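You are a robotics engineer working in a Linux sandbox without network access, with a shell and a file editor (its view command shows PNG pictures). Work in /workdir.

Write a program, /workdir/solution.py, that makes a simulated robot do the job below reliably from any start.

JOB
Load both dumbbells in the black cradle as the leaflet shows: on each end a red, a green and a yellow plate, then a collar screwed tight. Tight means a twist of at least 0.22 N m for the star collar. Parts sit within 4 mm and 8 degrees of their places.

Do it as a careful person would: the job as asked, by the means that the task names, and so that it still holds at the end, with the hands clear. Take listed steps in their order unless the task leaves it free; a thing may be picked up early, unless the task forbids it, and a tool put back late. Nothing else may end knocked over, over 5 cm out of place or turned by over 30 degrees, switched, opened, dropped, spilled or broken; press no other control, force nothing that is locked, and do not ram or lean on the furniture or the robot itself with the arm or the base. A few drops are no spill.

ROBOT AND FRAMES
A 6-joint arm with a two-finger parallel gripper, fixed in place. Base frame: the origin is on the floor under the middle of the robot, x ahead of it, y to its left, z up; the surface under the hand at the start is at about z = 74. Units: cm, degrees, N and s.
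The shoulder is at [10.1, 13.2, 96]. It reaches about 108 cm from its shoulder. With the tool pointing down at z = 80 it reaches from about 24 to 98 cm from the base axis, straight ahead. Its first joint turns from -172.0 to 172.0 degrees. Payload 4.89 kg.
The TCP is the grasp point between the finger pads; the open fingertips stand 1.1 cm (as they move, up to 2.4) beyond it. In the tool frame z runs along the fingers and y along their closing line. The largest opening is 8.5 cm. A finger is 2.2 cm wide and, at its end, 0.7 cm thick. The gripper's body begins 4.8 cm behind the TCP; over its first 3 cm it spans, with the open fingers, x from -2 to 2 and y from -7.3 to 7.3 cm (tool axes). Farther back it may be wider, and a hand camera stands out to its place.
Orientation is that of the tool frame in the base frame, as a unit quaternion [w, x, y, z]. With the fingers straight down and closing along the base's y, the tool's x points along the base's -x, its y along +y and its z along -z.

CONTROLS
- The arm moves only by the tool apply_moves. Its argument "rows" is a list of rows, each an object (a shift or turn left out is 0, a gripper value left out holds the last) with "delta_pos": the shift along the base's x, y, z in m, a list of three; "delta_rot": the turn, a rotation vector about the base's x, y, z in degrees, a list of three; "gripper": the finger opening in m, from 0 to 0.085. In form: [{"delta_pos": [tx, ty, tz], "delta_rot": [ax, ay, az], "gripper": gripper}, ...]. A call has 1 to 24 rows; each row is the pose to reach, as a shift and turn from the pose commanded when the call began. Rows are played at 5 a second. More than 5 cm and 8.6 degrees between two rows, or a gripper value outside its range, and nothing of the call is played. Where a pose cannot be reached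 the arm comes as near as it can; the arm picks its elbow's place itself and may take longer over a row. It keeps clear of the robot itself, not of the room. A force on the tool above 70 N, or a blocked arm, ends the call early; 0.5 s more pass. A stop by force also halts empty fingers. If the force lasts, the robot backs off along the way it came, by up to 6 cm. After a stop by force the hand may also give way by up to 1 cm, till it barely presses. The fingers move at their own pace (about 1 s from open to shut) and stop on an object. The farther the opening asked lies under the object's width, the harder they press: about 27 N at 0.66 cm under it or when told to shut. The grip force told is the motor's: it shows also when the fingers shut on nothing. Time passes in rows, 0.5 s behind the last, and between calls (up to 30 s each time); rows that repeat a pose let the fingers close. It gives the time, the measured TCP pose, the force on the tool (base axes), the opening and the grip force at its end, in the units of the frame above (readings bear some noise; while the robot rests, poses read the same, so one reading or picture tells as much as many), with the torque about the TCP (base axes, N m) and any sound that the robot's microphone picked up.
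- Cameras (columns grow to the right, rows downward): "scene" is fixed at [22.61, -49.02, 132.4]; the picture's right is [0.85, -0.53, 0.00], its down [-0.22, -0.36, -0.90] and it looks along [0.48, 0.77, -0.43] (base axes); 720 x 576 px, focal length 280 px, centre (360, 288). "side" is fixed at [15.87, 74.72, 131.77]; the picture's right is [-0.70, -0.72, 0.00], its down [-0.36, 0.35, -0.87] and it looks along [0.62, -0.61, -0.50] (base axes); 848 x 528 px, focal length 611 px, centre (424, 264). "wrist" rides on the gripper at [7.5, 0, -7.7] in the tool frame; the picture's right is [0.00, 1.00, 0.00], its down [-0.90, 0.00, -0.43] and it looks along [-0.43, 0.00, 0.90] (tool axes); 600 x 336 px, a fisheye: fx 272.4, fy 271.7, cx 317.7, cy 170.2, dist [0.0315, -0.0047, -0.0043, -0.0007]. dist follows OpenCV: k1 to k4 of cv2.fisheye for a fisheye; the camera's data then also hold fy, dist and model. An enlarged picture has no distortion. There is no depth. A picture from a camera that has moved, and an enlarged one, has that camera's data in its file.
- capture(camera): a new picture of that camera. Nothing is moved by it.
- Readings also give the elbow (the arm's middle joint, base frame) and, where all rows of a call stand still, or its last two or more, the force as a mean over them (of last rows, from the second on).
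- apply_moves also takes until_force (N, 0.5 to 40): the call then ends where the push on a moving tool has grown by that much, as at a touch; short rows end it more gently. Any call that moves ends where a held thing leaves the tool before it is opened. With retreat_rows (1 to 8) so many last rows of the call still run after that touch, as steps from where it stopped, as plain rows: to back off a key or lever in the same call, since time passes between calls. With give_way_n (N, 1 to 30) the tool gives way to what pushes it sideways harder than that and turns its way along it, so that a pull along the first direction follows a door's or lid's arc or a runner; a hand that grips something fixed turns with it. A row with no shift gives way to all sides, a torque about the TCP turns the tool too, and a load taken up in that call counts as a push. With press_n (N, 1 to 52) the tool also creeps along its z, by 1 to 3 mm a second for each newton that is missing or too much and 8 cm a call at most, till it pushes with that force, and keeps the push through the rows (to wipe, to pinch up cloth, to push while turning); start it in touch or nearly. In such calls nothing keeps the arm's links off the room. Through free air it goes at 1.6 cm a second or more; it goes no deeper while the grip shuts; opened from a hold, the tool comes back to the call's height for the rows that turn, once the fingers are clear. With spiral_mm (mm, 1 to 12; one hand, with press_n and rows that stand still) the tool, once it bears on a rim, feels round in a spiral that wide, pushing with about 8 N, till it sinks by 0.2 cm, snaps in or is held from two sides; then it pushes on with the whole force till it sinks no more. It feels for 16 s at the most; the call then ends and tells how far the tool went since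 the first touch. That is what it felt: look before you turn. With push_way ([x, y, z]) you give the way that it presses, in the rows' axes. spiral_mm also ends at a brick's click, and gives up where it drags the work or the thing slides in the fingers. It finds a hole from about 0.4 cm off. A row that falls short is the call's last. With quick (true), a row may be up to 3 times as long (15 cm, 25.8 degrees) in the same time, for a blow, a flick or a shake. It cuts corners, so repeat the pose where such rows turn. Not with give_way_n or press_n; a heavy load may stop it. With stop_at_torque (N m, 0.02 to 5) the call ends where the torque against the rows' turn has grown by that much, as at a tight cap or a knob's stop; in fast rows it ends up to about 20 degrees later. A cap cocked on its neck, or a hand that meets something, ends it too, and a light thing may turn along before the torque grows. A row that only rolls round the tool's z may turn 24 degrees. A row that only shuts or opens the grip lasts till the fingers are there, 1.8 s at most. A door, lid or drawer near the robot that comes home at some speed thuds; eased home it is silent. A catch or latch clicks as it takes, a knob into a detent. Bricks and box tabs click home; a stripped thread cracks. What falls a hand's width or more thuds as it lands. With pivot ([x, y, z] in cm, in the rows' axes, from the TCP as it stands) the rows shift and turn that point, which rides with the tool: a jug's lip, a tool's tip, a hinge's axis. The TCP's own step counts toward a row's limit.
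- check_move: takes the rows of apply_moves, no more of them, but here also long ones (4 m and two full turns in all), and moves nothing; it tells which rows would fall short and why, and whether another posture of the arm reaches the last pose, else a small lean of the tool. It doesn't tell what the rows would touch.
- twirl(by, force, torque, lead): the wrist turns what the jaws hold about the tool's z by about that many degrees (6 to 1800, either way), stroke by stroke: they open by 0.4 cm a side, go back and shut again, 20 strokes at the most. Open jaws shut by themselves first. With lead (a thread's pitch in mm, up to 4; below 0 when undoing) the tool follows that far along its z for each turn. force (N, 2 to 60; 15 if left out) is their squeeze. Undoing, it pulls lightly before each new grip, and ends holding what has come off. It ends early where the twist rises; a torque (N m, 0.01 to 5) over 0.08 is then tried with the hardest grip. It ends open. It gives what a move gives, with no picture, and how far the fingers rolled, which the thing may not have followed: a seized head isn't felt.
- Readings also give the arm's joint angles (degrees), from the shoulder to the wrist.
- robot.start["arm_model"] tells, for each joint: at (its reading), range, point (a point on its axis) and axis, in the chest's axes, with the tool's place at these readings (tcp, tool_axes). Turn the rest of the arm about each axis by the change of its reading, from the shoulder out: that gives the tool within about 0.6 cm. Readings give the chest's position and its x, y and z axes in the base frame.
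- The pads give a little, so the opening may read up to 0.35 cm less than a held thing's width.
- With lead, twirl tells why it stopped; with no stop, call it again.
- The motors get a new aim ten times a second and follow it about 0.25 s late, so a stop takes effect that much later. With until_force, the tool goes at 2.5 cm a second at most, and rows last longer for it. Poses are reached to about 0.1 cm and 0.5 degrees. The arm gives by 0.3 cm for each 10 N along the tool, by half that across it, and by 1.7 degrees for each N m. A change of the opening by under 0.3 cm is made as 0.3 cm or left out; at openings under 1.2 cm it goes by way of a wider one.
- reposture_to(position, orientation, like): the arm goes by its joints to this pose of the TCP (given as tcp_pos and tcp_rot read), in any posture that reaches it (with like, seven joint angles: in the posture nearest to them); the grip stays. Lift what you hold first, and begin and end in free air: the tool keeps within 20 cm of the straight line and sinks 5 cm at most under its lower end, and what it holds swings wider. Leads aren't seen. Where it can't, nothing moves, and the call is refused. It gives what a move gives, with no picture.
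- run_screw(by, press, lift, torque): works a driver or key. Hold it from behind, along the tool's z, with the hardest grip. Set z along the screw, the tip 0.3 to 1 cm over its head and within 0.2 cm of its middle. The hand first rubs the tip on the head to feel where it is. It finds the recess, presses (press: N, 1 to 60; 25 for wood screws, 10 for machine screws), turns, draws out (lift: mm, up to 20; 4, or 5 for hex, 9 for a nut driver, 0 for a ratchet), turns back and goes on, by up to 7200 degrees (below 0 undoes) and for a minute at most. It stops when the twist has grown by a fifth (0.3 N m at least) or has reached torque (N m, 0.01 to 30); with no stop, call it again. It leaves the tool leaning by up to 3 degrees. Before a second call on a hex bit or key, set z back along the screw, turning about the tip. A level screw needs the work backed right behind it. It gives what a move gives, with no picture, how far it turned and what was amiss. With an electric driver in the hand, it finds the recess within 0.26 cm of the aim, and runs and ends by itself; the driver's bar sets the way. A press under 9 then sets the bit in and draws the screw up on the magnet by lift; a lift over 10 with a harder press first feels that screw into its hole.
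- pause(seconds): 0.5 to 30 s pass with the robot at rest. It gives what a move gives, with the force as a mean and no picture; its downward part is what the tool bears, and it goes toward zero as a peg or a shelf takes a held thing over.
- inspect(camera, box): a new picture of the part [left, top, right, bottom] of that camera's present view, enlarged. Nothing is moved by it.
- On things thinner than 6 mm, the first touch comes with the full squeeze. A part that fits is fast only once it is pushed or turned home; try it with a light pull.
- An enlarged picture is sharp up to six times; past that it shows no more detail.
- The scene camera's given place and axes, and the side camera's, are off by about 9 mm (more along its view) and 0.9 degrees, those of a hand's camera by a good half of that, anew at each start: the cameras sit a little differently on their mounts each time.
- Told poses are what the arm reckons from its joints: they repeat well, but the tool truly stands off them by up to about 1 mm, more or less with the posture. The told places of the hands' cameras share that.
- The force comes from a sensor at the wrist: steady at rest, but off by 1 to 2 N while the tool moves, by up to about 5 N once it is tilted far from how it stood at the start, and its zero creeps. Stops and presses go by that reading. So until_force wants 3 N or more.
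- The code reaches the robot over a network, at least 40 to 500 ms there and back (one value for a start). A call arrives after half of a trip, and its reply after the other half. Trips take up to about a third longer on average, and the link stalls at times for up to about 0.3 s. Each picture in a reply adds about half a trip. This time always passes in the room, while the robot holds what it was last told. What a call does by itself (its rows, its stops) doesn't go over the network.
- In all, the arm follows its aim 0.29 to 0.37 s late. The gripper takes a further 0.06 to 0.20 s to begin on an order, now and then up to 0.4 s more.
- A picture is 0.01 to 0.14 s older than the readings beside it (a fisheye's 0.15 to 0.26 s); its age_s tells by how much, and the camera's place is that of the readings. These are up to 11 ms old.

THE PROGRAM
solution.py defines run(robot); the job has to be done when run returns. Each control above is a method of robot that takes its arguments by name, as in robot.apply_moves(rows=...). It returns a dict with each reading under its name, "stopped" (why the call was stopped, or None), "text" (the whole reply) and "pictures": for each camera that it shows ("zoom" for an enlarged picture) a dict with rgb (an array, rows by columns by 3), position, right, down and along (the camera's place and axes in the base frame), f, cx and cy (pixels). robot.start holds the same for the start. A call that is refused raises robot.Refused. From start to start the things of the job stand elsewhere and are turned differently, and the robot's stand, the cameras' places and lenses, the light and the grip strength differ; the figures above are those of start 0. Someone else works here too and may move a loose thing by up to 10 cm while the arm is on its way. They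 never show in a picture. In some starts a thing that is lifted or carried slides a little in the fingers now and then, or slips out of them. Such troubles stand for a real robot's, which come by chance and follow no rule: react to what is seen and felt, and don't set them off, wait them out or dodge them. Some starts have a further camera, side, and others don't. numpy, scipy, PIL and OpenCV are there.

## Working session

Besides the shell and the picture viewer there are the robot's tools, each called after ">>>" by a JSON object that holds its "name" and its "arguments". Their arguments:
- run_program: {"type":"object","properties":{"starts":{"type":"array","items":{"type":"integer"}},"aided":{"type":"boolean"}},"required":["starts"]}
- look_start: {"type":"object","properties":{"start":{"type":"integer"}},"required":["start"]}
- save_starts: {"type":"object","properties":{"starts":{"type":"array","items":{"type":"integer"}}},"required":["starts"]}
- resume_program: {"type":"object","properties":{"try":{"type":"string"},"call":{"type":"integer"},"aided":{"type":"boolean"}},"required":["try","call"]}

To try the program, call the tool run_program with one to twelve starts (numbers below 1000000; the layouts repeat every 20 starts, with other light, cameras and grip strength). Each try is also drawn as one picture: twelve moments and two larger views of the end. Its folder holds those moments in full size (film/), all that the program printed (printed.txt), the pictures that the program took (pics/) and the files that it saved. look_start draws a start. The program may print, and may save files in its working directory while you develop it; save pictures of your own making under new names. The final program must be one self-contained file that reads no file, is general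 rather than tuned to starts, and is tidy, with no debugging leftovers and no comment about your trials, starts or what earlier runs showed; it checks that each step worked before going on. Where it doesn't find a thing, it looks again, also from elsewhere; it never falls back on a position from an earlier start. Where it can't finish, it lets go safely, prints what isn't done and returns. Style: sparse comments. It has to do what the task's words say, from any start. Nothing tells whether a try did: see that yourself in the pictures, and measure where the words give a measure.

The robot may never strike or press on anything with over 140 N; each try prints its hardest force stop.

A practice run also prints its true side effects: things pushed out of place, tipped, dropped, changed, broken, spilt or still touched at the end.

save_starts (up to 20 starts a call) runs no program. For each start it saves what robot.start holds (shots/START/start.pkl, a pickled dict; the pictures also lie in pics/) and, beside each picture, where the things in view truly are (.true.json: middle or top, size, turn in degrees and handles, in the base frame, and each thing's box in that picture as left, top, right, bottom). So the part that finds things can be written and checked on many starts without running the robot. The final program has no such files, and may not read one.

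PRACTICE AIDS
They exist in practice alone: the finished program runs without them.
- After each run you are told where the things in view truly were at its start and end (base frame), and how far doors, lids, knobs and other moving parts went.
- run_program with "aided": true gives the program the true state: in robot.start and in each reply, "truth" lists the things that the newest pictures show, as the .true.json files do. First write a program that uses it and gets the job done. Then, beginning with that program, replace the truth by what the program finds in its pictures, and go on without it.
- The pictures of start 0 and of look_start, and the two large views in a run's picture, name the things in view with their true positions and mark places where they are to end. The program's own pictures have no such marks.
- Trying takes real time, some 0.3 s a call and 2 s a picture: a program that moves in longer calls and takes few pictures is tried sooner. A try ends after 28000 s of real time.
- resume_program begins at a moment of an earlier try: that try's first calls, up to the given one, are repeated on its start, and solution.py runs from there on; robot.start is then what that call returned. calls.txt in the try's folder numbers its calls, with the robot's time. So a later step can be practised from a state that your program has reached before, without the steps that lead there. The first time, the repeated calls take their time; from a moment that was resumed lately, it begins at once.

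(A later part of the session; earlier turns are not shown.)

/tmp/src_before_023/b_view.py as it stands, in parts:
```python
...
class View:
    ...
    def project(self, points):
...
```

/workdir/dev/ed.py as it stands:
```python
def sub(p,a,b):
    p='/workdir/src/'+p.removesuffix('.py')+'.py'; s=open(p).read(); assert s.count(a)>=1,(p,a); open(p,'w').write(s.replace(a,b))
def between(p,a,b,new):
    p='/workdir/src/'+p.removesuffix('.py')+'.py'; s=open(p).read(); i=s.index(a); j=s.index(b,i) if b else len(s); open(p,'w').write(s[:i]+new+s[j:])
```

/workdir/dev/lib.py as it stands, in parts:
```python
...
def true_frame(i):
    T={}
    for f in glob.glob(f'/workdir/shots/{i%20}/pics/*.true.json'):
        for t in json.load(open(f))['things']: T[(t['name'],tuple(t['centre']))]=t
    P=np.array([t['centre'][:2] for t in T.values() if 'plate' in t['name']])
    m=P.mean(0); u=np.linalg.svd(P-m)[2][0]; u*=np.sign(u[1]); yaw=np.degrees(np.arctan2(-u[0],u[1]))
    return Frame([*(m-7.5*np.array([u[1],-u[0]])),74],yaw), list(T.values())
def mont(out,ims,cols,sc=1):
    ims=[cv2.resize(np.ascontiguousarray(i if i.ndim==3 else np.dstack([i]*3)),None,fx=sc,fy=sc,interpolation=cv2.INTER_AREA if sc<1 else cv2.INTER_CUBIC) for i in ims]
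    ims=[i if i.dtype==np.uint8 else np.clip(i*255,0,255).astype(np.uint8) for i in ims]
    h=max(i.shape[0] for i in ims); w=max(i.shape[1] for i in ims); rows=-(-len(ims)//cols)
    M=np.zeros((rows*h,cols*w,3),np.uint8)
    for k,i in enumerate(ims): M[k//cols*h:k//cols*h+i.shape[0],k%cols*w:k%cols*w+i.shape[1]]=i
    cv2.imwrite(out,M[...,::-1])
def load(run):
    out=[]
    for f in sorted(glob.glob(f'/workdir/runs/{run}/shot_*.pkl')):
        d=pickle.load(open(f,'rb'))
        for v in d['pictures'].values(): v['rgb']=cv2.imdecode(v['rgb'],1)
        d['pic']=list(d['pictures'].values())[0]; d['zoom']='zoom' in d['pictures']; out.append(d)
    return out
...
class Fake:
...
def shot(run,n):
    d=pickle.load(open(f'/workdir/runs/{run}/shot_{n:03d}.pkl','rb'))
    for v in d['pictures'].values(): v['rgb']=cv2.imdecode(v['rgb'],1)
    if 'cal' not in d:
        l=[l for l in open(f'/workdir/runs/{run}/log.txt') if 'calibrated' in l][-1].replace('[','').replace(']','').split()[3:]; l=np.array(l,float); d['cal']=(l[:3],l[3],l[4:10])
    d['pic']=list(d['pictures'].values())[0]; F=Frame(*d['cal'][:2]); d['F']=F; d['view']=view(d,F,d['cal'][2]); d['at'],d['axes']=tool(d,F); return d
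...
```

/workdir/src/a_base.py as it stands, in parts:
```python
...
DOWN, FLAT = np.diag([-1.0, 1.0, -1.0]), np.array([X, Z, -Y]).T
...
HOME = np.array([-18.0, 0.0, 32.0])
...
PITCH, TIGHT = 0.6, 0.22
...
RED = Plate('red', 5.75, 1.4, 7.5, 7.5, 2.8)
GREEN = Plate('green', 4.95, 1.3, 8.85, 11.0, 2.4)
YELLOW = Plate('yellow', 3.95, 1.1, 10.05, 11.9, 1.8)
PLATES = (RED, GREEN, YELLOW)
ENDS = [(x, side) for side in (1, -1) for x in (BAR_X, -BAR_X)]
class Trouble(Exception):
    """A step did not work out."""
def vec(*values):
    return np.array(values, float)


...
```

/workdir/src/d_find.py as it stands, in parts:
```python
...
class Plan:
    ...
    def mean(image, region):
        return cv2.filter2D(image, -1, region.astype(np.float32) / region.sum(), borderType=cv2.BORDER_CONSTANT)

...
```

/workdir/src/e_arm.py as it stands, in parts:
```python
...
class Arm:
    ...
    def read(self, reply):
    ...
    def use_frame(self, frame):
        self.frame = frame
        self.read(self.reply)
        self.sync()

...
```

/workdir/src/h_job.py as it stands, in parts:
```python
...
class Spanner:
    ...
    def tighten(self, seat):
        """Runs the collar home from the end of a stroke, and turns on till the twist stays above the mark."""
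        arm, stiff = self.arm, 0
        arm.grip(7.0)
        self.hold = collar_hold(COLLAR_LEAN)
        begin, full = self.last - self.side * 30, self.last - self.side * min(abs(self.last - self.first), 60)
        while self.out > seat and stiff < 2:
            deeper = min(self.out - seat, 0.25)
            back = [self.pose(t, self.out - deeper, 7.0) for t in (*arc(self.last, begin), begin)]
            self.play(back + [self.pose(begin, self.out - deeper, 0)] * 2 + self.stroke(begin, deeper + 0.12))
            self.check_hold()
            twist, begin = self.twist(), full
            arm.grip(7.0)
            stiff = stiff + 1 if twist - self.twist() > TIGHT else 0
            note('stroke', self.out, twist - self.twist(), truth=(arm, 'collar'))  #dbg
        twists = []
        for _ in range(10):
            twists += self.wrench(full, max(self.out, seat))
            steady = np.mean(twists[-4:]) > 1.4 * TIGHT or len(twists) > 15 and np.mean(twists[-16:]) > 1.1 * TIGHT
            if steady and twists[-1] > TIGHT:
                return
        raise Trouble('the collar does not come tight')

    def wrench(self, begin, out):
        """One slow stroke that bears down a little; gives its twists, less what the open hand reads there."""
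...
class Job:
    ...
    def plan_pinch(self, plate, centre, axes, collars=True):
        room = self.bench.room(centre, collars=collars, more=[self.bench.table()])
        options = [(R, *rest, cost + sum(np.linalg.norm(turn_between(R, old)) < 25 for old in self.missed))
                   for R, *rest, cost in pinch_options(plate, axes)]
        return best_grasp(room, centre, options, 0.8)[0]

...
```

```bash
cd /workdir && grep -n "TROUBLE\|!!" runs/037_start92/log.txt | head -4| cut -c1-160; grep -v "cradled\| stack" runs/037_start92/log.txt | awk '$1>=385 && $1<=440' | cut -c1-200 | tail -50
```

```text
65:  99  162.2    !! stopped in row 6: the held thing left the tool; the commanded pose is now the measured one | sound: None
66:  99  162.2 TROUBLE stopped in row 6: the held thing left the tool; the commanded pose is now the measured one
275: 412  781.9    !! stopped in row 5: the held thing left the tool; the commanded pose is now the measured one | sound: None
276: 412  781.9 TROUBLE stopped in row 5: the held thing left the tool; the commanded pose is now the measured one
 386  733.9    shot 56 check_stacks/settle
 386  733.9 STEP load_plate (yellow (7.00 -1))
 386  733.9 plate plan [7.50 -19.50 4.55] (0.49 12)
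 389  738.5    shot 57 fetch_racked/load_plate/attempt
 389  738.5 racked [7.50 -19.50 4.55] [7.51 -19.56 4.55] [-0.32 0.00 0.39] 0.73
 393  746.3 take 1.08 [-0.84 0.68 -0.31]
 397  752.4    shot 58 plate_in_hand/load_plate/attempt
 397  752.4 plate in hand [-0.05 -0.08 0.12] 1.00
 400  759.9 feel_in [0.00 0.00 0.00] 1.90 1.45 [-0.37 -0.20 -0.21]
 401  761.9 home 0.35 11.87 [-0.70 -0.63 -3.90]
 403  765.4 STEP load_plate (yellow (-7.00 -1))
 403  765.4 plate plan [7.50 -41.50 4.55] (0.49 12)
 406  769.6    shot 59 fetch_racked/load_plate/attempt
 406  769.6 racked [7.50 -41.50 4.55] [7.48 -41.54 4.55] [-0.02 0.00 0.17] 0.93
 410  777.7 take 1.08 [-0.71 -0.03 -0.11]
 412  781.9    !! stopped in row 5: the held thing left the tool; the commanded pose is now the measured one | sound: None
 412  781.9 TROUBLE stopped in row 5: the held thing left the tool; the commanded pose is now the measured one
 416  789.0    shot 60 check_stacks/survey
 418  791.8    shot 61 check_stacks/survey
 420  794.6    shot 62 survey/attempt
 422  797.9    shot 63 survey/attempt
 424  800.8    shot 64 survey/attempt
 426  804.1    shot 65 survey/attempt
 428  810.9    shot 66 survey/attempt
 430  816.7    shot 67 survey/attempt
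 432  821.1    shot 68 survey/attempt
 434  825.0    shot 69 survey/attempt
 436  829.2    shot 70 survey/attempt
 438  833.0    shot 71 survey/attempt
 440  838.3    shot 72 survey/attempt
 440  838.3 stray? yellow 0.26 [-25.50 2.00 1.00]
```

View /workdir/pics/m.png

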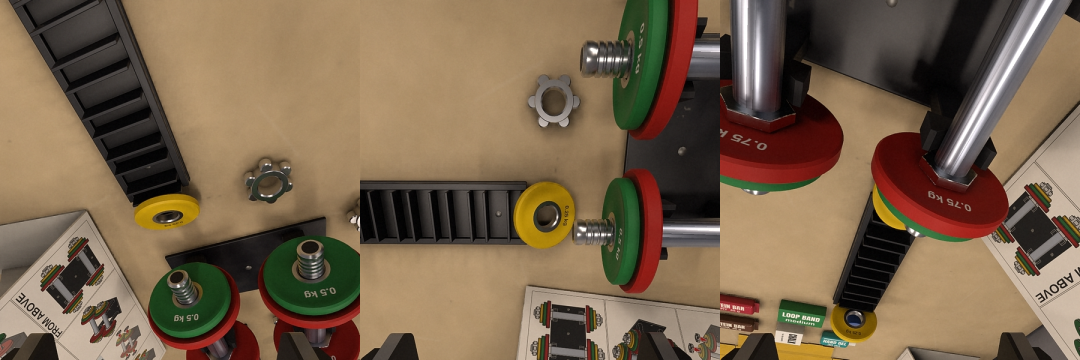

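View /workdir/runs/037_start92/film.png

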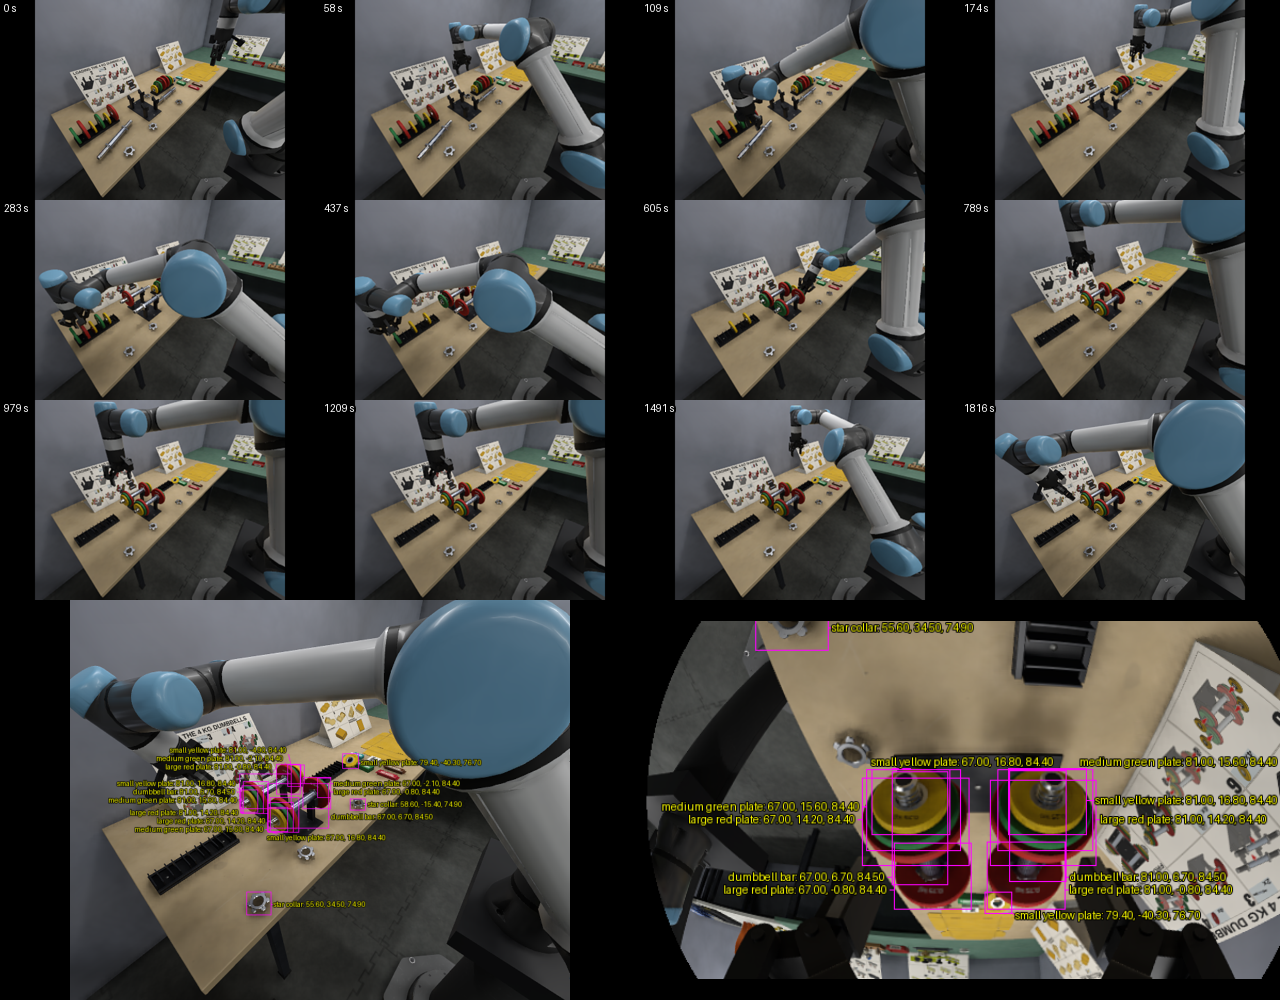

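```bash
cd /workdir && cat > /tmp/t.py <<'E'
exec(open('/workdir/dev/lib.py').read())
run='037_start92'
ims=[]
for n in (62,67,68):
    d=shot(run,n); v=d['view']; uv=v.project(vec(5.4,-47.3,2.7)); print(uv)
    u0=int(np.clip(uv[0]-100,0,v.w-200)); v0=int(np.clip(uv[1]-100,0,v.h-200))
    ims.append(v.rgb[v0:v0+200,u0:u0+200])
mont('pics/m.png',ims,3,2.2)
E
python3 /tmp/t.py; python3 - <<'E'
import json,glob
for i in (12,4):
  T={}
  for f in glob.glob(f'/workdir/shots/{i}/pics/*.true.json'):
    for t in json.load(open(f))['things']: T[(t['name'],tuple(t['centre']))]=t
  print(i,[ (t['name'],t['centre'],t.get('size')) for t in T.values() if 'plate' not in t['name']])
E
```

```text
[205.71 179.21]
[220.11 242.04]
[189.26  54.  ]
12 [('dumbbell bar', [66.8, 34.0, 76.1], [4.2, 4.8, 26.2]), ('dumbbell bar', [70.6, -15.8, 76.1], [4.2, 4.8, 26.2]), ('star collar', [58.6, -15.4, 74.9], [5.8, 5.1, 1.8]), ('star collar', [55.6, 34.5, 74.9], [5.8, 5.1, 1.8])]
4 [('dumbbell bar', [63.3, 30.7, 76.1], [4.2, 4.8, 26.2]), ('dumbbell bar', [64.7, -20.4, 76.1], [4.2, 4.8, 26.2]), ('star collar', [62.1, 1.2, 74.9], [5.8, 5.1, 1.8]), ('star collar', [74.4, 24.9, 74.9], [5.8, 5.1, 1.8])]
```

View /workdir/pics/m.png

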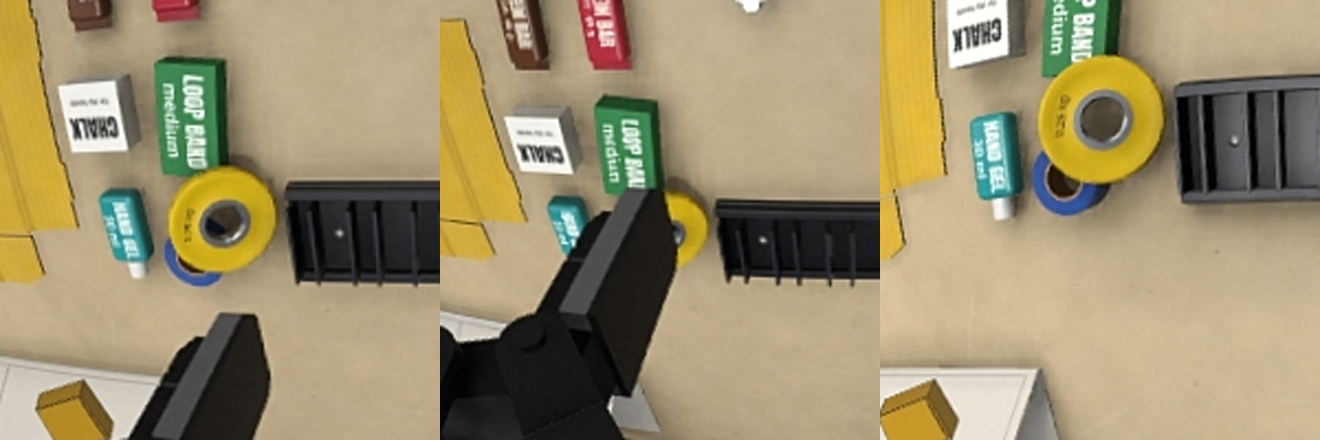

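```bash
cd /workdir && grep -n "TROUBLE\|!!" runs/037_start88/log.txt | cut -c1-160; grep -v "shot\|cradled\| stack\|racks" runs/037_start88/log.txt | grep -B12 -A14 "passed its limit" | cut -c1-200 | head -50; echo; grep -v "shot\|cradled\| stack\|racks" runs/037_start89/log.txt | grep -B16 -A3 "does not come tight" | cut -c1-200
```

```text
137: 234  412.3    !! stopped in row 9: the held thing left the tool; the commanded pose is now the measured one | sound: None
138: 234  412.3 TROUBLE stopped in row 9: the held thing left the tool; the commanded pose is now the measured one
168: 264  465.4    !! stopped in row 5: the force on the tool passed its limit at 70 N (the readings are from after the stop); the commanded pose is now the mea
169: 264  465.4 TROUBLE stopped in row 5: the force on the tool passed its limit at 70 N (the readings are from after the stop); the commanded pose is now the m
268: 429  769.6    !! stopped in row 5: the held thing left the tool; the commanded pose is now the measured one | sound: None
269: 429  769.6 TROUBLE stopped in row 5: the held thing left the tool; the commanded pose is now the measured one
 221  389.0 plate plan [7.50 28.25 5.55] (0.50 12)
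 223  392.9 racked [7.50 28.25 5.55] [7.48 28.26 5.55] [0.11 -0.00 0.16] 0.74
 227  400.8 take 1.29 [0.27 -0.52 -0.71]
 231  407.3 plate in hand [0.08 -0.02 0.03] 0.88
 234  412.3    !! stopped in row 9: the held thing left the tool; the commanded pose is now the measured one | sound: None
 234  412.3 TROUBLE stopped in row 9: the held thing left the tool; the commanded pose is now the measured one
 249  433.4 stray? green 0.83 [4.50 14.00 6.00]
 255  449.0 examined green [6.93 13.99 5.32] [-0.00 1.00 0.01] 0.68
 255  449.0 stock () ((0.76 [-3.62 -28.56 0.90] -22.66) (0.75 [-15.95 21.92 0.90] 88.50) (0.72 [-21.24 7.68 0.90] 23.40) (0.55 [-17.01 36.90 0.90] -1.32))
 255  449.0 STEP settle (red 1)
 257  453.0 STEP load_plate (green (7.00 1))
 259  453.0 drag [6.93 13.99 5.32] [-9.66 2.59 0.00] (90.00 [-0.00 0.70 0.00])
 264  465.4    !! stopped in row 5: the force on the tool passed its limit at 70 N (the readings are from after the stop); the commanded pose is now the measured one | sound: None
 264  465.4 TROUBLE stopped in row 5: the force on the tool passed its limit at 70 N (the readings are from after the stop); the commanded pose is now the measured one
 279  489.2 stray? green 0.82 [4.50 14.00 6.00]
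 285  504.8 examined green [6.95 14.01 5.18] [-0.01 1.00 0.01] 0.69
 285  504.8 stock () ((0.76 [-3.62 -28.52 0.90] -22.09) (0.72 [-15.96 21.93 0.90] -31.75) (0.70 [-21.21 7.69 0.90] 22.36) (0.56 [-16.93 36.89 0.90] -3.91))
 285  504.8 STEP load_plate (green (7.00 1))
 287  504.8 drag [6.95 14.01 5.18] [-9.66 2.59 0.00] (90.00 [-0.00 0.70 0.00])
 329  577.9 stray? green 0.81 [3.50 14.00 6.00]
 335  593.6 examined green [5.91 13.98 5.24] [-0.00 1.00 0.00] 0.73
 335  593.6 stock () ((0.76 [-3.62 -28.52 0.90] -22.81) (0.74 [-15.92 21.99 0.90] 26.93) (0.71 [-21.24 7.72 0.90] -37.33) (0.54 [-17.01 36.92 0.90] -0.39))
 335  593.6 STEP load_plate (green (7.00 1))
 337  593.6 pinch [3.93 13.95 10.69] (0.22 [0.00 -0.35 0.00]) [0.00 0.00 5.80] True
 341  600.7 plate again [5.91 13.98 5.24] [5.95 13.96 5.21] 0.92
 345  608.4 take 1.29 [0.08 -0.86 -0.58]
 346  611.3 plate plan None (0.50 12)
 352  617.6 plate in hand [0.04 -0.01 -0.09] 0.88

 567 1154.6 stroke 11.52 0.02
 569 1161.4 stroke 11.47 0.03
 571 1168.3 stroke 11.42 0.03
 573 1174.8 stroke 11.36 0.02
 575 1182.1 stroke 11.31 0.25
 577 1188.5 stroke 11.25 0.03
 588 1205.9 wrench 11.28 [0.20 0.26 0.07 -0.17 0.31] 5.20
 600 1225.8 wrench 11.28 [0.12 0.31 -0.01 -0.09 0.16] 5.20
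 612 1245.6 wrench 11.28 [0.03 0.23 0.10 -0.28 0.22] 5.20
 624 1265.8 wrench 11.28 [0.18 0.41 -0.13 -0.23 0.32] 5.20
 636 1284.8 wrench 11.28 [0.16 0.30 -0.00 -0.08 0.24] 5.20
 648 1304.2 wrench 11.28 [0.13 0.23 0.02 -0.15 0.13] 5.20
 660 1323.6 wrench 11.28 [0.17 0.35 0.13 -0.10 0.11] 5.20
 672 1343.2 wrench 11.28 [0.22 0.36 0.17 -0.10 0.22] 5.20
 684 1362.2 wrench 11.28 [0.13 0.32 0.14 -0.05 0.09] 5.20
 696 1381.0 wrench 11.28 [0.18 0.24 0.08 -0.09 0.10] 5.20
 697 1383.8 TROUBLE the collar does not come tight
 712 1407.9 stock () ((0.80 [-17.05 -9.16 0.90] -1.65) (0.78 [-17.22 7.32 0.90] 9.10) (0.68 [-22.04 -22.54 0.90] 9.55))
 712 1407.9 STEP resume_collar ((7.00 1))
 721 1428.8 touched (7.00 1) 10.93 12.18 [0.42 6.06 -1.17]
 721 1428.8 shove 0.00 [0.00 0.00 0.00]
 722 1430.6 collar gap 0.05
 729 1443.3 pull 0.30 6.32
 733 1452.8 stroke 11.23 -0.13
 744 1469.9 wrench 11.23 [0.15 0.35 0.11 0.03 0.04] 5.20
 756 1489.5 wrench 11.23 [0.16 0.27 0.14 -0.08 0.12] 5.20
 768 1508.9 wrench 11.23 [0.13 0.39 0.21 -0.07 0.23] 5.20
 780 1528.2 wrench 11.23 [0.21 0.40 -0.00 -0.24 0.06] 5.20
 792 1548.0 wrench 11.23 [0.19 0.33 0.09 -0.04 0.10] 5.20
 804 1566.8 wrench 11.23 [0.12 0.29 -0.08 -0.10 0.22] 5.20
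 816 1585.6 wrench 11.23 [0.07 0.28 0.05 -0.07 0.21] 5.20
 828 1605.2 wrench 11.23 [0.19 0.29 0.13 -0.07 0.03] 5.20
 840 1624.9 wrench 11.23 [0.13 0.29 0.30 -0.17 0.03] 5.20
 852 1644.0 wrench 11.23 [0.17 0.26 0.19 -0.08 0.14] 5.20
 853 1646.8 TROUBLE the collar does not come tight
 868 1671.4 stock () ((0.80 [-17.08 -9.18 0.90] -2.16) (0.78 [-17.25 7.28 0.90] 9.23) (0.65 [-22.11 -22.56 0.90] 10.78))
 868 1671.4 STEP resume_collar ((7.00 1))
 875 1689.7 touched (7.00 1) 10.95 12.19 [-0.20 4.00 -1.50]
```

```bash
cd /workdir && grep -E "^(45[1-9]|46[01]|48[0-9]|490|53[8-9]|54[0-6]) " runs/037_start84/replies.txt | grep apply | sed 's/the force on the tool changed by as much as was asked.*got/TOUCH/' | cut -c1-190; grep -v "shot\|cradled\| stack\|racks" runs/037_start89/log.txt | awk '$1>=868 && $1<=1000' | cut -c1-160; grep " started" runs/037_start89/log.txt | cut -c1-200
```

```text
452 apply_moves {'rows': 10} t 832.8 p [86.47, -9.18, 97.01] F [0.2, -0.1, -1.5] None T [0.09, 0.03, 0.05] w 0.0 | None | None
453 apply_moves {'rows': 5} t 834.5 p [86.43, -9.22, 87.92] F [0.4, 0.1, -1.2] None T [0.07, 0.06, 0.05] w 0.0 | None | None
454 apply_moves {'rows': 5} t 836.2 p [86.45, -9.25, 80.52] F [0.1, 0.5, -0.9] None T [0.01, 0.02, 0.05] w 0.0 | None | None
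455 apply_moves {'rows': 12, 'until_force': 8} t 839.3 p [86.51, -9.26, 78.93] F [0.3, 0.1, 0.4] [0.08, 0.05, 0.18] T [0.11, 0.04, 0.07] w 0.0 | None | None
456 apply_moves {'rows': 18, 'until_force': 25} t 843.7 p [93.25, -7.4, 78.95] F [-0.1, 0.0, -1.0] [-0.08, -0.02, -1.05] T [0.08, -0.03, 0.01] w 0.0 | None | None
457 apply_moves {'rows': 2} t 844.8 p [93.25, -7.41, 80.43] F [0.3, 0.3, -1.6] None T [0.06, 0.07, 0.05] w 0.0 | None | None
458 apply_moves {'rows': 5} t 846.5 p [93.18, -7.36, 88.01] F [0.5, -0.4, -1.2] None T [0.15, 0.08, 0.04] w 0.0 | None | None
459 apply_moves {'rows': 4} t 848.1 p [91.19, -7.28, 96.97] F [0.2, 0.2, -1.5] None T [0.1, 0.05, 0.02] w 0.0 | None | None
460 apply_moves {'rows': 4} t 849.6 p [84.23, -6.64, 96.91] F [0.2, 0.3, -1.1] None T [0.07, 0.04, 0.05] w 8.4 | None | None
461 apply_moves {'rows': 16} t 853.6 p [73.02, 14.86, 105.84] F [0.9, 0.0, -0.3] None T [0.01, 0.15, 0.01] w 8.53 | None | None
481 apply_moves {'rows': 10} t 892.6 p [89.97, -8.71, 97.02] F [0.1, -0.2, -1.8] None T [0.13, 0.01, 0.05] w 0.0 | None | None
482 apply_moves {'rows': 5} t 894.3 p [89.95, -8.67, 87.86] F [0.3, 0.0, -1.2] None T [0.07, 0.06, 0.06] w 0.0 | None | None
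483 apply_moves {'rows': 5} t 896.1 p [89.9, -8.74, 80.26] F [0.3, 0.6, -1.0] None T [-0.02, 0.06, 0.05] w 0.0 | None | None
484 apply_moves {'rows': 11, 'until_force': 8} t 899.0 p [89.95, -8.67, 78.85] F [0.5, -0.3, -0.9] [0.17, -0.12, -0.95] T [0.1, 0.06, 0.06] w 0.0 | None | None
485 apply_moves {'rows': 12, 'until_force': 25} t 902.1 p [93.79, -7.66, 78.81] F [-0.1, -0.3, -1.5] [-0.11, -0.09, -1.36] T [0.1, -0.03, 0.05] w 0.0 | None | None
486 apply_moves {'rows': 2} t 903.3 p [93.78, -7.66, 80.32] F [0.1, 0.5, -1.6] None T [0.04, 0.01, 0.01] w 0.0 | None | None
487 apply_moves {'rows': 5} t 905.0 p [93.79, -7.66, 87.85] F [0.2, -0.1, -1.6] None T [0.11, 0.03, 0.04] w 0.0 | None | None
488 apply_moves {'rows': 4} t 906.5 p [93.78, -7.68, 96.95] F [-0.1, 0.0, -1.7] None T [0.11, -0.01, -0.01] w 0.0 | None | None
489 apply_moves {'rows': 4} t 908.1 p [86.79, -7.02, 96.93] F [-0.1, -0.6, -1.0] None T [0.13, -0.01, 0.03] w 8.48 | None | None
490 apply_moves {'rows': 16} t 912.0 p [73.12, 14.82, 105.86] F [0.6, 0.7, -0.8] None T [-0.1, 0.09, 0.0] w 8.48 | None | None
539 apply_moves {'rows': 9} t 1005.8 p [90.61, -8.74, 97.04] F [-0.2, -0.1, -1.6] None T [0.12, -0.01, 0.01] w 0.0 | None | None
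540 apply_moves {'rows': 5} t 1007.5 p [90.58, -8.77, 87.71] F [0.1, -0.3, -1.2] None T [0.13, -0.01, 0.07] w 0.0 | None | None
541 apply_moves {'rows': 5} t 1009.3 p [90.6, -8.72, 80.32] F [-0.1, 0.2, -1.3] None T [0.1, -0.02, 0.03] w 0.0 | None | None
542 apply_moves {'rows': 12, 'until_force': 8} t 1012.4 p [90.59, -8.7, 78.77] F [-0.1, -0.5, -0.7] [-0.07, -0.43, -0.82] T [0.12, -0.02, 0.03] w 0.0 | None | None
543 apply_moves {'rows': 12, 'until_force': 25} t 1015.5 p [94.04, -6.76, 78.78] F [0.0, -0.2, -1.5] [-0.11, -0.35, -1.34] T [0.13, 0.01, 0.02] w 0.0 | None | None
544 apply_moves {'rows': 2} t 1016.7 p [94.07, -6.74, 80.31] F [0.1, -0.1, -1.7] None T [0.14, 0.0, 0.04] w 0.0 | None | None
545 apply_moves {'rows': 5} t 1018.4 p [94.02, -6.7, 87.73] F [0.3, -0.2, -1.7] None T [0.13, 0.03, 0.05] w 0.0 | None | None
546 apply_moves {'rows': 4} t 1019.9 p [92.05, -6.63, 96.97] F [-0.1, 0.0, -1.8] None T [0.12, -0.02, 0.02] w 0.0 | None | None
 868 1671.4 stock () ((0.80 [-17.08 -9.18 0.90] -2.16) (0.78 [-17.25 7.28 0.90] 9.23) (0.65 [-22.11 -22.56 0.90] 10.78))
 868 1671.4 STEP resume_collar ((7.00 1))
 875 1689.7 touched (7.00 1) 10.95 12.19 [-0.20 4.00 -1.50]
 875 1689.7 shove 0.00 [0.00 0.00 0.00]
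 876 1691.5 collar gap 0.04
 883 1704.2 pull 0.30 5.10
 887 1714.3 stroke 11.24 -0.12
 898 1731.4 wrench 11.25 [0.17 0.31 0.19 -0.06 -0.22] 5.20
 910 1751.0 wrench 11.25 [0.20 0.32 0.16 -0.10 -0.03] 5.20
 922 1770.6 wrench 11.25 [0.12 0.22 0.14 -0.07 0.03] 5.20
 934 1789.6 wrench 11.25 [0.09 0.35 0.26 0.26 0.09] 5.59
 946 1808.5 wrench 11.25 [0.14 0.17 0.36 0.29 0.49] 5.63
 957 1832.0 touched (7.00 1) 10.95 12.22 [-1.63 4.60 -1.54]
 957 1832.0 shove 0.00 [0.00 0.00 0.00]
 958 1833.7 collar gap 0.07
 958 1833.7 STEP mount_collar ((-7.00 1))
 963 1842.6 collar ((0.83 [-17.07 -9.19 0.90] -2.34) (0.70 [-22.09 -22.61 0.90] 12.55) (0.81 [-17.23 7.24 0.90] 9.21))
 964 1842.6 grasp [-17.78 6.79 2.31] (-140.79 [0.00 0.96 -0.00]) [0.00 0.00 9.00] 7.00
 968 1852.8 collar again [-17.23 7.24 0.90] [-17.35 7.37 0.90] -0.35 0.81
 971 1859.1 take 5.75 [-3.69 -1.21 4.60]
 978 1875.1 collar in hand -0.00 0.59 -6 0.60
 983 1886.0 feel_in [0.00 0.00 0.00] 1.08 0.80 [1.53 5.48 0.40]
 984 1889.1 started 12.91 [-6.94 0.00 10.47] -10 65 [-3.15 1.52 -0.98]
 985 1890.4 pull 0.30 1.85
 986 1891.7 pull 0.45 6.75
 990 1901.3 stroke 12.96 -0.01
 992 1909.1 stroke 12.86 -0.00
 994 1916.7 stroke 12.76 0.03
 996 1925.4 stroke 12.66 0.01
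 998 1933.7 stroke 12.56 0.02
1000 1941.4 stroke 12.46 -0.02
 499  922.5 started 13.15 [7.05 0.00 10.50] 5.00 37.50 [-0.92 0.42 -1.64]
 984 1889.1 started 12.91 [-6.94 0.00 10.47] -10 65 [-3.15 1.52 -0.98]
1082 2146.2 started 13.21 [6.98 -0.00 10.49] 67.50 -7.50 [-1.89 0.31 1.11]
1209 2435.2 started 13.31 [-6.95 -0.00 10.48] 65 -10 [-1.60 -0.19 0.35]
```

```bash
cd /workdir && for f in runs/02[789]_start*/log.txt runs/034_start*/log.txt runs/037_start*/log.txt; do awk -v f=$(basename $(dirname $f)) '/left the tool/ && /TROUBLE/ {drop=1; what=last} /STEP/ { if (drop) {print f, what, "->", (ex==""?"(no stray)":ex)}; drop=0; ex=""; last=$4" "$5} /examined/ { if (drop && $NF>0.4) {ex=$5" "$6" "$7" n "$8" "$9" "$10} }' $f; done | grep load_plate | awk '{$2="";print}' | column -t | cut -c1-130
```

```text
bash: column: command not found
```

```bash
cd /workdir && for f in runs/02[789]_start*/log.txt runs/034_start*/log.txt runs/037_start*/log.txt; do awk -v f=$(basename $(dirname $f)) '/left the tool/ && /TROUBLE/ {drop=1; what=last} /STEP/ { if (drop) {print f, what, "->", (ex==""?"(no stray)":ex)}; drop=0; ex=""; last=$4" "$5} /examined/ { if (drop && $NF>0.4) {ex=$5" "$6" "$7" n "$8" "$9" "$10} }' $f; done | grep load_plate | awk '{$2="";print}' | cut -c1-130; grep -c "" /dev/null; grep -h " started" runs/02[789]_start*/log.txt runs/034_start*/log.txt runs/037_start*/log.txt | awk '{d=$9-$8; if (d<0) d=-d; print d}' | sort -n | uniq -c
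```

```text
027_start47  (red -> (no stray)
027_start47  (green -> (no stray)
027_start48  (green -> (no stray)
027_start56  (yellow -> (no stray)
027_start58  (green -> (no stray)
027_start58  (green -> (no stray)
027_start59  (red -> (no stray)
027_start59  (red -> (no stray)
027_start59  (yellow -> (no stray)
027_start59  (yellow -> (no stray)
028_start61  (green -> [6.98 15.25 5.19] n [0.03 1.00 0.00]
028_start61  (green -> [16.54 15.09 5.09] n [0.03 1.00 0.00]
028_start70  (green -> [5.74 -32.64 3.87] n [0.00 0.05 1.00]
029_start65  (yellow -> (no stray)
029_start66  (green -> [-3.78 -28.78 0.70] n [-0.00 -0.00 1.00]
029_start69  (yellow -> (no stray)
029_start70  (green -> (no stray)
034_start110  (red -> (no stray)
034_start110  (yellow -> (no stray)
034_start76  (green -> (no stray)
037_start84  (red -> (no stray)
037_start84  (yellow -> [7.28 -15.97 2.47] n [-0.01 0.43 0.90]
037_start86  (green -> (no stray)
037_start86  (green -> (no stray)
037_start88  (green -> [6.93 13.99 5.32] n [-0.00 1.00 0.01]
037_start88  (green -> [-6.81 -15.22 5.12] n [-0.02 1.00 0.00]
037_start92  (yellow -> (no stray)
037_start96  (green -> (no stray)
0
      3 32.5
      4 37.5
      7 45
      5 50
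      3 55
      2 57.5
      9 62.5
      8 67.5
     16 70
      9 72.5
    163 75
```

```bash
cd /workdir && grep -E "^(57[89]|58[0-9]|59[0-9]|600|93[0-4]|94[0-6]) " runs/037_start89/replies.txt | cut -c1-150 | sed 's/apply_moves//; s/| None | None//'; for f in runs/034_start*/log.txt runs/037_start*/log.txt; do awk -v f=$(basename $(dirname $f)) '/ started /{d=$9-$8; if (d<0) d=-d; a=$8; b=$9; n=0} / wrench /{ if (d<56 && n++<3) {$1="";$2="";$3="";print f, a, b, $0} }' $f; done | cut -c1-120
```

```text
578  {'rows': 3} t 1189.9 p [90.55, 19.55, 85.1] F [-1.5, 0.5, -0.4] [-1.41, 0.79, -0.38] T [-0.1, -0.12, 0.15] w 7.08 
579  {'rows': 3} t 1191.2 p [90.63, 19.58, 85.2] F [-1.2, 1.2, -0.7] [-1.19, 1.02, -1.13] T [-0.19, -0.12, 0.08] w 7.08 
580  {'rows': 3} t 1192.5 p [90.68, 19.6, 85.22] F [-1.5, 0.7, -0.5] [-1.5, 0.72, -1.05] T [-0.12, -0.14, 0.14] w 7.08 
581  {'rows': 3} t 1193.8 p [90.76, 19.55, 85.22] F [-0.8, 1.2, -0.8] [-1.01, 1.34, -0.94] T [-0.22, -0.08, 0.07] w 7.08 
582  {'rows': 3} t 1195.2 p [90.82, 19.61, 85.27] F [-0.6, 1.4, -0.8] [-0.8, 1.27, -1.06] T [-0.21, -0.05, 0.06] w 7.08 
583  {'rows': 5} t 1197.9 p [90.94, 19.57, 85.38] F [1.0, 1.0, 1.3] [0.46, 1.16, 0.07] T [-0.26, 0.06, 0.07] w 5.75 
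584  {'rows': 3} t 1199.2 p [90.92, 19.56, 85.04] F [3.4, 3.2, 2.5] [3.6, 3.1, 2.66] T [-0.28, 0.12, 0.34] w 5.73 
585  {'rows': 3} t 1200.6 p [90.92, 19.57, 84.8] F [8.6, 4.9, -0.6] [9.11, 4.56, -0.68] T [-0.16, 0.15, 0.35] w 5.68 
586  {'rows': 3} t 1202.5 p [90.93, 19.52, 84.72] F [11.2, 3.7, -0.8] [11.2, 3.7, -0.66] T [-0.18, -0.1, 0.3] w 5.57 
587  {'rows': 3} t 1204.6 p [90.81, 19.5, 84.86] F [9.4, 2.5, 1.6] [9.58, 2.58, 1.18] T [-0.17, -0.33, 0.34] w 5.36 
588  {'rows': 3} t 1205.9 p [90.79, 19.51, 84.79] F [10.6, 3.4, 1.1] [10.66, 3.18, 1.66] T [-0.18, 0.15, 0.33] w 5.2 
589  {'rows': 4} t 1208.7 p [90.8, 19.51, 84.79] F [-1.3, 0.9, -0.6] [-1.07, 1.16, -0.45] T [-0.16, -0.11, 0.12] w 6.99 
590  {'rows': 3} t 1210.0 p [90.5, 19.6, 85.09] F [-1.1, 1.1, -0.7] [-1.34, 0.98, -0.57] T [-0.18, -0.1, 0.08] w 6.99 
591  {'rows': 3} t 1211.3 p [90.62, 19.59, 85.2] F [-1.6, 0.7, -0.7] [-1.31, 0.71, -1.2] T [-0.14, -0.15, 0.15] w 6.99 
592  {'rows': 3} t 1212.7 p [90.72, 19.59, 85.22] F [-0.8, 0.9, -0.4] [-1.26, 1.05, -0.93] T [-0.13, -0.07, 0.07] w 6.99 
593  {'rows': 3} t 1214.0 p [90.79, 19.57, 85.27] F [-0.6, 1.2, -1.4] [-1.03, 1.2, -1.44] T [-0.26, -0.09, 0.05] w 6.99 
594  {'rows': 3} t 1215.3 p [90.84, 19.57, 85.28] F [-0.6, 1.2, -0.6] [-1.15, 1.13, -0.89] T [-0.19, -0.04, 0.05] w 6.99 
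595  {'rows': 5} t 1217.8 p [90.97, 19.62, 85.33] F [3.7, 3.4, -0.4] [1.81, 2.21, -0.68] T [-0.14, 0.08, -0.02] w 5.75 
596  {'rows': 3} t 1219.2 p [90.91, 19.59, 85.04] F [2.3, 4.0, 1.7] [3.31, 3.99, 1.32] T [-0.2, 0.05, 0.33] w 5.73 
597  {'rows': 3} t 1220.5 p [90.93, 19.58, 84.81] F [9.6, 4.9, -1.1] [8.79, 4.88, -1.03] T [-0.2, 0.19, 0.43] w 5.68 
598  {'rows': 3} t 1222.5 p [90.87, 19.51, 84.85] F [10.9, 3.8, -0.7] [10.94, 4.03, -0.66] T [-0.15, -0.12, 0.23] w 5.57 
599  {'rows': 3} t 1224.4 p [90.81, 19.51, 84.9] F [8.2, 1.5, 0.9] [8.49, 1.55, 0.94] T [-0.18, -0.28, 0.36] w 5.41 
600  {'rows': 3} t 1225.8 p [90.74, 19.52, 84.88] F [8.7, 4.0, 0.8] [9.1, 3.67, 1.26] T [-0.14, 0.02, 0.28] w 5.2 
930  {'rows': 3} t 1783.7 p [90.92, 19.51, 85.03] F [4.8, 4.6, -0.7] [4.65, 4.27, -0.84] T [-0.31, -0.03, 0.33] w 5.73 
931  {'rows': 3} t 1785.0 p [90.92, 19.51, 84.79] F [9.0, 4.4, -0.6] [8.75, 4.43, -0.74] T [-0.22, 0.17, 0.4] w 5.68 
932  {'rows': 3} t 1786.3 p [90.85, 19.5, 84.81] F [7.7, 4.4, -0.8] [7.48, 3.79, -0.75] T [-0.2, 0.06, 0.5] w 5.68 
933  {'rows': 3} t 1787.7 p [90.75, 19.51, 84.86] F [4.5, 2.6, -0.9] [4.38, 2.54, -0.3] T [-0.32, 0.08, 0.43] w 5.63 
934  {'rows': 3} t 1789.6 p [90.74, 19.5, 84.84] F [6.7, 5.0, 0.5] [6.95, 4.59, 0.25] T [-0.29, -0.07, 0.33] w 5.59 
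940  {'rows': 3} t 1799.1 p [90.81, 19.53, 85.29] F [-0.6, 1.6, -1.1] [-1.08, 1.33, -1.33] T [-0.27, -0.04, 0.08] w 7.08 
941  {'rows': 5} t 1801.8 p [90.93, 19.58, 85.36] F [2.7, 4.2, -1.1] [0.75, 2.84, -1.13] T [-0.28, -0.01, 0.13] w 5.59 
942  {'rows': 3} t 1803.2 p [90.86, 19.55, 85.3] F [1.0, 3.4, 5.9] [2.02, 3.91, 5.62] T [-0.35, 0.07, 0.26] w 5.59 
943  {'rows': 3} t 1804.5 p [90.78, 19.5, 85.23] F [1.6, 3.8, 3.6] [1.66, 3.85, 4.6] T [-0.37, 0.05, 0.21] w 5.63 
944  {'rows': 3} t 1805.8 p [90.71, 19.54, 85.19] F [1.9, 3.0, 5.2] [2.17, 3.16, 5.32] T [-0.35, 0.21, 0.34] w 5.63 
945  {'rows': 3} t 1807.2 p [90.65, 19.54, 85.14] F [1.7, 2.8, 4.6] [1.93, 2.86, 5.14] T [-0.34, 0.04, 0.36] w 5.63 
946  {'rows': 3} t 1808.5 p [90.54, 19.52, 85.1] F [2.6, 3.8, 5.3] [2.12, 3.65, 5.87] T [-0.23, 0.21, 0.18] w 5.63 
034_start75 -12.50 37.50    11.24 [0.36 0.35 0.44 0.47 0.31 0.42 0.24] 5.69
034_start78 -12.50 37.50    11.23 [0.45 0.40 0.30 0.38 0.47 0.34 0.36] 5.40
034_start79 -7.50 37.50    11.43 [0.15 0.12 -0.08 0.19 0.25 0.42] 5.19
034_start79 -7.50 37.50    11.43 [0.18 0.13 0.29 0.19 0.37 0.28] 5.63
034_start79 -7.50 37.50    11.43 [0.32 0.37 0.26 0.33 0.20 0.44] 5.16
034_start80 -7.50 37.50    11.32 [0.01 0.01 0.08 0.00 0.00 -0.06] 5.76
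034_start80 -7.50 37.50    11.32 [-0.03 0.05 -0.02 0.05 -0.04 0.31] 5.12
034_start80 -7.50 37.50    11.32 [0.34 0.15 0.29 0.42 0.40 0.37] 5.69
037_start86 0.00 37.50    11.22 [-0.11 0.25 0.40 0.22 0.39] 5.21
037_start89 5.00 37.50    11.28 [0.20 0.26 0.07 -0.17 0.31] 5.20
037_start89 5.00 37.50    11.28 [0.12 0.31 -0.01 -0.09 0.16] 5.20
037_start89 5.00 37.50    11.28 [0.03 0.23 0.10 -0.28 0.22] 5.20
037_start91 -17.50 37.50    11.26 [0.29 0.40 0.44 0.48 0.40 0.43 0.36 0.34] 5.15
037_start95 -12.50 37.50    11.25 [0.30 0.38 0.25 0.21 0.25 0.26 0.23] 5.71
037_start95 -12.50 37.50    11.25 [-0.19 0.14 0.55 0.39 0.27 0.19 0.41] 5.08
```

```bash
cd /workdir && python3 - <<'E'
exec(open('/workdir/dev/ed.py').read())
between('h_job',"        twists = []\n        for _ in range(10):","        raise Trouble('the collar does not come tight')","""        strokes = []
        for _ in range(10):
            strokes.append(self.wrench(full, max(self.out, seat)))
            steady = np.mean(strokes[-1][-4:]) > 1.4 * TIGHT and strokes[-1][-1] > TIGHT
            if steady or len(strokes) > 3 and np.mean(strokes[-4:], 0).max() > 1.25 * TIGHT:
                return
""")
sub('h_job',"and turns on till the twist stays above the mark.","and turns on till the twist is clearly above the mark.")
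E
cat > dev/stray_lib.py <<'E'
exec(open('/workdir/dev/lib.py').read())
ORDER={1:[RED,YELLOW,GREEN,YELLOW,RED,GREEN],-1:[YELLOW,GREEN,RED,RED,GREEN,YELLOW]}
def setup(i, plate, end, collars=(), leaflet=(vec(19,0,0),0)):
    """state just when `plate` for `end` has been lifted from the rack"""
    job=Job(Fake(i)); F,_=true_frame(i); job.arm.use_frame(F); b=job.bench
    job.arm.p,job.arm.R=HOME.copy(),DOWN
    b.cradled={7.0:0,-7.0:0}; b.edge=(-24.0,0.0); b.leaflet=leaflet
    b.racked=[(pl,vec(7.5,s*(19.5+4.4*k),0.6+pl.radius)) for s in (1,-1) for k,pl in enumerate(ORDER[s])]
    b.lying_collars=[vec(*c,0.9) for c in collars]
    for pl,side in product(PLATES,(1,-1)):
        for x in (7.0,-7.0):
            k=min((abs(p[1]),k) for k,(kind,p) in enumerate(b.racked) if kind==pl and p[1]*side>0)[1]
            b.racked.pop(k)
            if (pl,(x,side))==(plate,end): return job
            b.loaded[x,side][pl]=pl.seat
E
cat > /tmp/t.py <<'E'
exec(open('/workdir/dev/stray_lib.py').read())
for i in (3,8,9):
  for plate in PLATES:
    for end in ENDS:
        job=setup(i,plate,end); out=''
        t=time.time()
        for y in (13.15+plate.thick/2, 13.5+plate.thick/2, 14+plate.thick/2, 15.3):
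            c=vec(end[0],end[1]*y,plate.radius); job.bench.strays=[(plate,c,np.eye(3))]
            g=job.plan_pinch(plate,c,np.eye(3)); out+=' ok' if g else ' --'
        print(i,plate.colour,end,out,round(time.time()-t,1),flush=True)
E
timeout 550 python3 /tmp/t.py
```

```text
3 red (7.0, 1)  ok ok ok ok 0.4
3 red (-7.0, 1)  ok ok ok ok 0.3
3 red (7.0, -1)  ok ok ok ok 0.4
3 red (-7.0, -1)  ok ok ok ok 0.4
3 green (7.0, 1)  -- -- ok ok 1.7
3 green (-7.0, 1)  ok ok ok ok 3.0
3 green (7.0, -1)  -- -- ok ok 1.4
3 green (-7.0, -1)  ok ok ok ok 2.0
3 yellow (7.0, 1)  -- -- -- -- 1.3
3 yellow (-7.0, 1)  -- -- -- ok 4.3
3 yellow (7.0, -1)  -- -- -- -- 1.3
3 yellow (-7.0, -1)  ok ok ok ok 2.9
8 red (7.0, 1)  ok ok ok ok 0.6
8 red (-7.0, 1)  ok ok ok ok 0.3
8 red (7.0, -1)  ok ok ok ok 2.1
8 red (-7.0, -1)  ok ok ok ok 0.3
8 green (7.0, 1)  -- -- ok ok 2.2
8 green (-7.0, 1)  ok ok ok ok 0.5
8 green (7.0, -1)  -- -- ok ok 2.2
8 green (-7.0, -1)  ok ok ok ok 0.4
8 yellow (7.0, 1)  -- -- -- -- 1.3
8 yellow (-7.0, 1)  ok ok ok ok 1.1
8 yellow (7.0, -1)  -- -- -- -- 1.2
8 yellow (-7.0, -1)  ok ok ok ok 0.9
9 red (7.0, 1)  ok ok ok ok 1.1
9 red (-7.0, 1)  ok ok ok ok 0.3
9 red (7.0, -1)  ok ok ok ok 2.0
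9 red (-7.0, -1)  ok ok ok ok 0.3
9 green (7.0, 1)  ok ok ok ok 1.1
9 green (-7.0, 1)  ok ok ok ok 0.4
9 green (7.0, -1)  -- -- ok ok 2.1
9 green (-7.0, -1)  ok ok ok ok 0.4
9 yellow (7.0, 1)  -- -- -- ok 1.1
9 yellow (-7.0, 1)  ok ok ok ok 0.5
9 yellow (7.0, -1)  -- -- -- -- 1.2
9 yellow (-7.0, -1)  ok ok ok ok 0.9
```

```bash
cd /workdir && cat > /tmp/t.py <<'E'
exec(open('/workdir/dev/stray_lib.py').read())
xs=(-16,-13,-10,-7,-4,-2,0,2,4,7,10,13); print(xs)
for i in (3,8):
  for plate in (GREEN,YELLOW):
    for end in ENDS[:3]:
      job=setup(i,plate,end)
      for y in (12.0,13.15+plate.thick/2,):
        out=''
        for x in xs:
            c=vec(x,end[1]*y,plate.radius); job.bench.strays=[(plate,c,np.eye(3))]
            g=job.plan_pinch(plate,c,np.eye(3)); out+=' ok' if g else ' --'
        print(i,plate.colour.ljust(6),str(end).ljust(10),round(y,1),out,flush=True)
E
timeout 550 python3 /tmp/t.py
```

```text
(-16, -13, -10, -7, -4, -2, 0, 2, 4, 7, 10, 13)
3 green  (7.0, 1)   12.0  ok ok ok -- -- -- ok -- -- -- ok ok
3 green  (7.0, 1)   13.8  ok ok ok ok ok ok ok ok ok -- ok ok
3 green  (-7.0, 1)  12.0  ok ok ok -- -- -- ok -- -- -- ok ok
3 green  (-7.0, 1)  13.8  ok ok ok ok ok ok ok ok ok -- ok ok
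3 green  (7.0, -1)  12.0  ok ok ok -- -- -- ok -- -- -- -- ok
3 green  (7.0, -1)  13.8  ok ok ok ok ok ok ok ok ok -- ok ok
3 yellow (7.0, 1)   12.0  ok ok ok -- -- -- -- -- -- -- ok ok
3 yellow (7.0, 1)   13.7  ok ok ok -- -- ok ok ok -- -- ok ok
3 yellow (-7.0, 1)  12.0  ok ok ok -- -- -- -- -- -- -- ok ok
3 yellow (-7.0, 1)  13.7  ok ok ok -- -- ok ok ok -- -- ok ok
3 yellow (7.0, -1)  12.0  ok ok ok -- -- -- -- -- -- -- ok ok
3 yellow (7.0, -1)  13.7  ok ok ok ok -- ok ok ok -- -- ok ok
8 green  (7.0, 1)   12.0  ok ok ok ok -- -- ok -- -- -- -- ok
8 green  (7.0, 1)   13.8  ok ok ok ok ok ok ok ok ok -- -- ok
8 green  (-7.0, 1)  12.0  ok ok ok ok -- -- ok -- -- -- -- ok
8 green  (-7.0, 1)  13.8  ok ok ok ok ok ok ok ok ok -- -- ok
8 green  (7.0, -1)  12.0  ok ok ok ok -- -- ok -- -- -- -- ok
8 green  (7.0, -1)  13.8  ok ok ok ok ok ok ok ok ok -- -- ok
8 yellow (7.0, 1)   12.0  ok ok ok ok -- -- -- -- -- -- -- ok
8 yellow (7.0, 1)   13.7  ok ok ok ok -- ok ok ok -- -- -- ok
8 yellow (-7.0, 1)  12.0  ok ok ok ok -- -- -- -- -- -- -- ok
8 yellow (-7.0, 1)  13.7  ok ok ok ok -- ok ok ok -- -- -- ok
8 yellow (7.0, -1)  12.0  ok ok ok ok -- -- -- -- -- -- -- ok
8 yellow (7.0, -1)  13.7  ok ok ok ok -- ok ok ok -- -- -- ok
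```

```bash
cd /workdir && for f in runs/02[2-9]_start*/log.txt runs/034_start*/log.txt runs/037_start*/log.txt; do awk -v f=$(basename $(dirname $f)) '/TROUBLE/ && (/left the tool/ || /not in the fingers/) {if (step ~ /collar/) print f, step, "| after:", prev, "|", $5,$6,$7,$8} /STEP/ {step=$4} !/shot/ && !/!!/ && !/TROUBLE/ {prev=$3" "$4}' $f; done; echo; for f in runs/02[789]_start*/log.txt runs/034_start*/log.txt runs/037_start*/log.txt; do awk '/TROUBLE/ && (/left the tool/ || /not in the fingers/) {split(prev,a," "); print step, a[1]} /STEP/ {step=$4} !/shot/ && !/!!/ && !/TROUBLE/ {prev=$3" "$4}' $f; done | sort | uniq -c
```

```text
022_start10 bring_out_collar | after: take 5.21 | in row 5: the
022_start10 bring_out_collar | after: take 5.13 | in row 5: the
025_start23 mount_collar | after: take 5.76 | in row 7: the
025_start26 mount_collar | after: take 5.81 | in row 5: the
025_start35 mount_collar | after: take 5.77 | in row 6: the
027_start40 bring_out_collar | after: take 5.75 | in row 5: the
027_start58 bring_out_collar | after: take 5.81 | in row 5: the
027_start58 bring_out_collar | after: take 5.21 | in row 6: the
028_start61 mount_collar | after: wrench 11.37 | in row 3: the
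028_start69 bring_out_collar | after: take 5.81 | in row 5: the
029_start65 mount_collar | after: take 5.81 | in row 5: the
029_start66 bring_out_collar | after: take 5.21 | in row 5: the
029_start70 bring_out_collar | after: take 5.59 | in row 6: the
029_start70 bring_out_collar | after: take 5.59 | in row 8: the
034_start110 bring_out_collar | after: take 5.21 | in row 5: the
034_start110 bring_out_collar | after: take 5.21 | in row 5: the
034_start110 bring_out_collar | after: take 5.78 | in row 7: the
034_start74 mount_collar | after: take 5.75 | in row 5: the
034_start76 mount_collar | after: take 5.81 | in row 6: the
037_start84 bring_out_collar | after: take 5.12 | in row 6: the

     11 bring_out_collar take
      7 lay_bar take
      1 load_plate plate
     27 load_plate take
      3 mount_collar take
      1 mount_collar wrench
```

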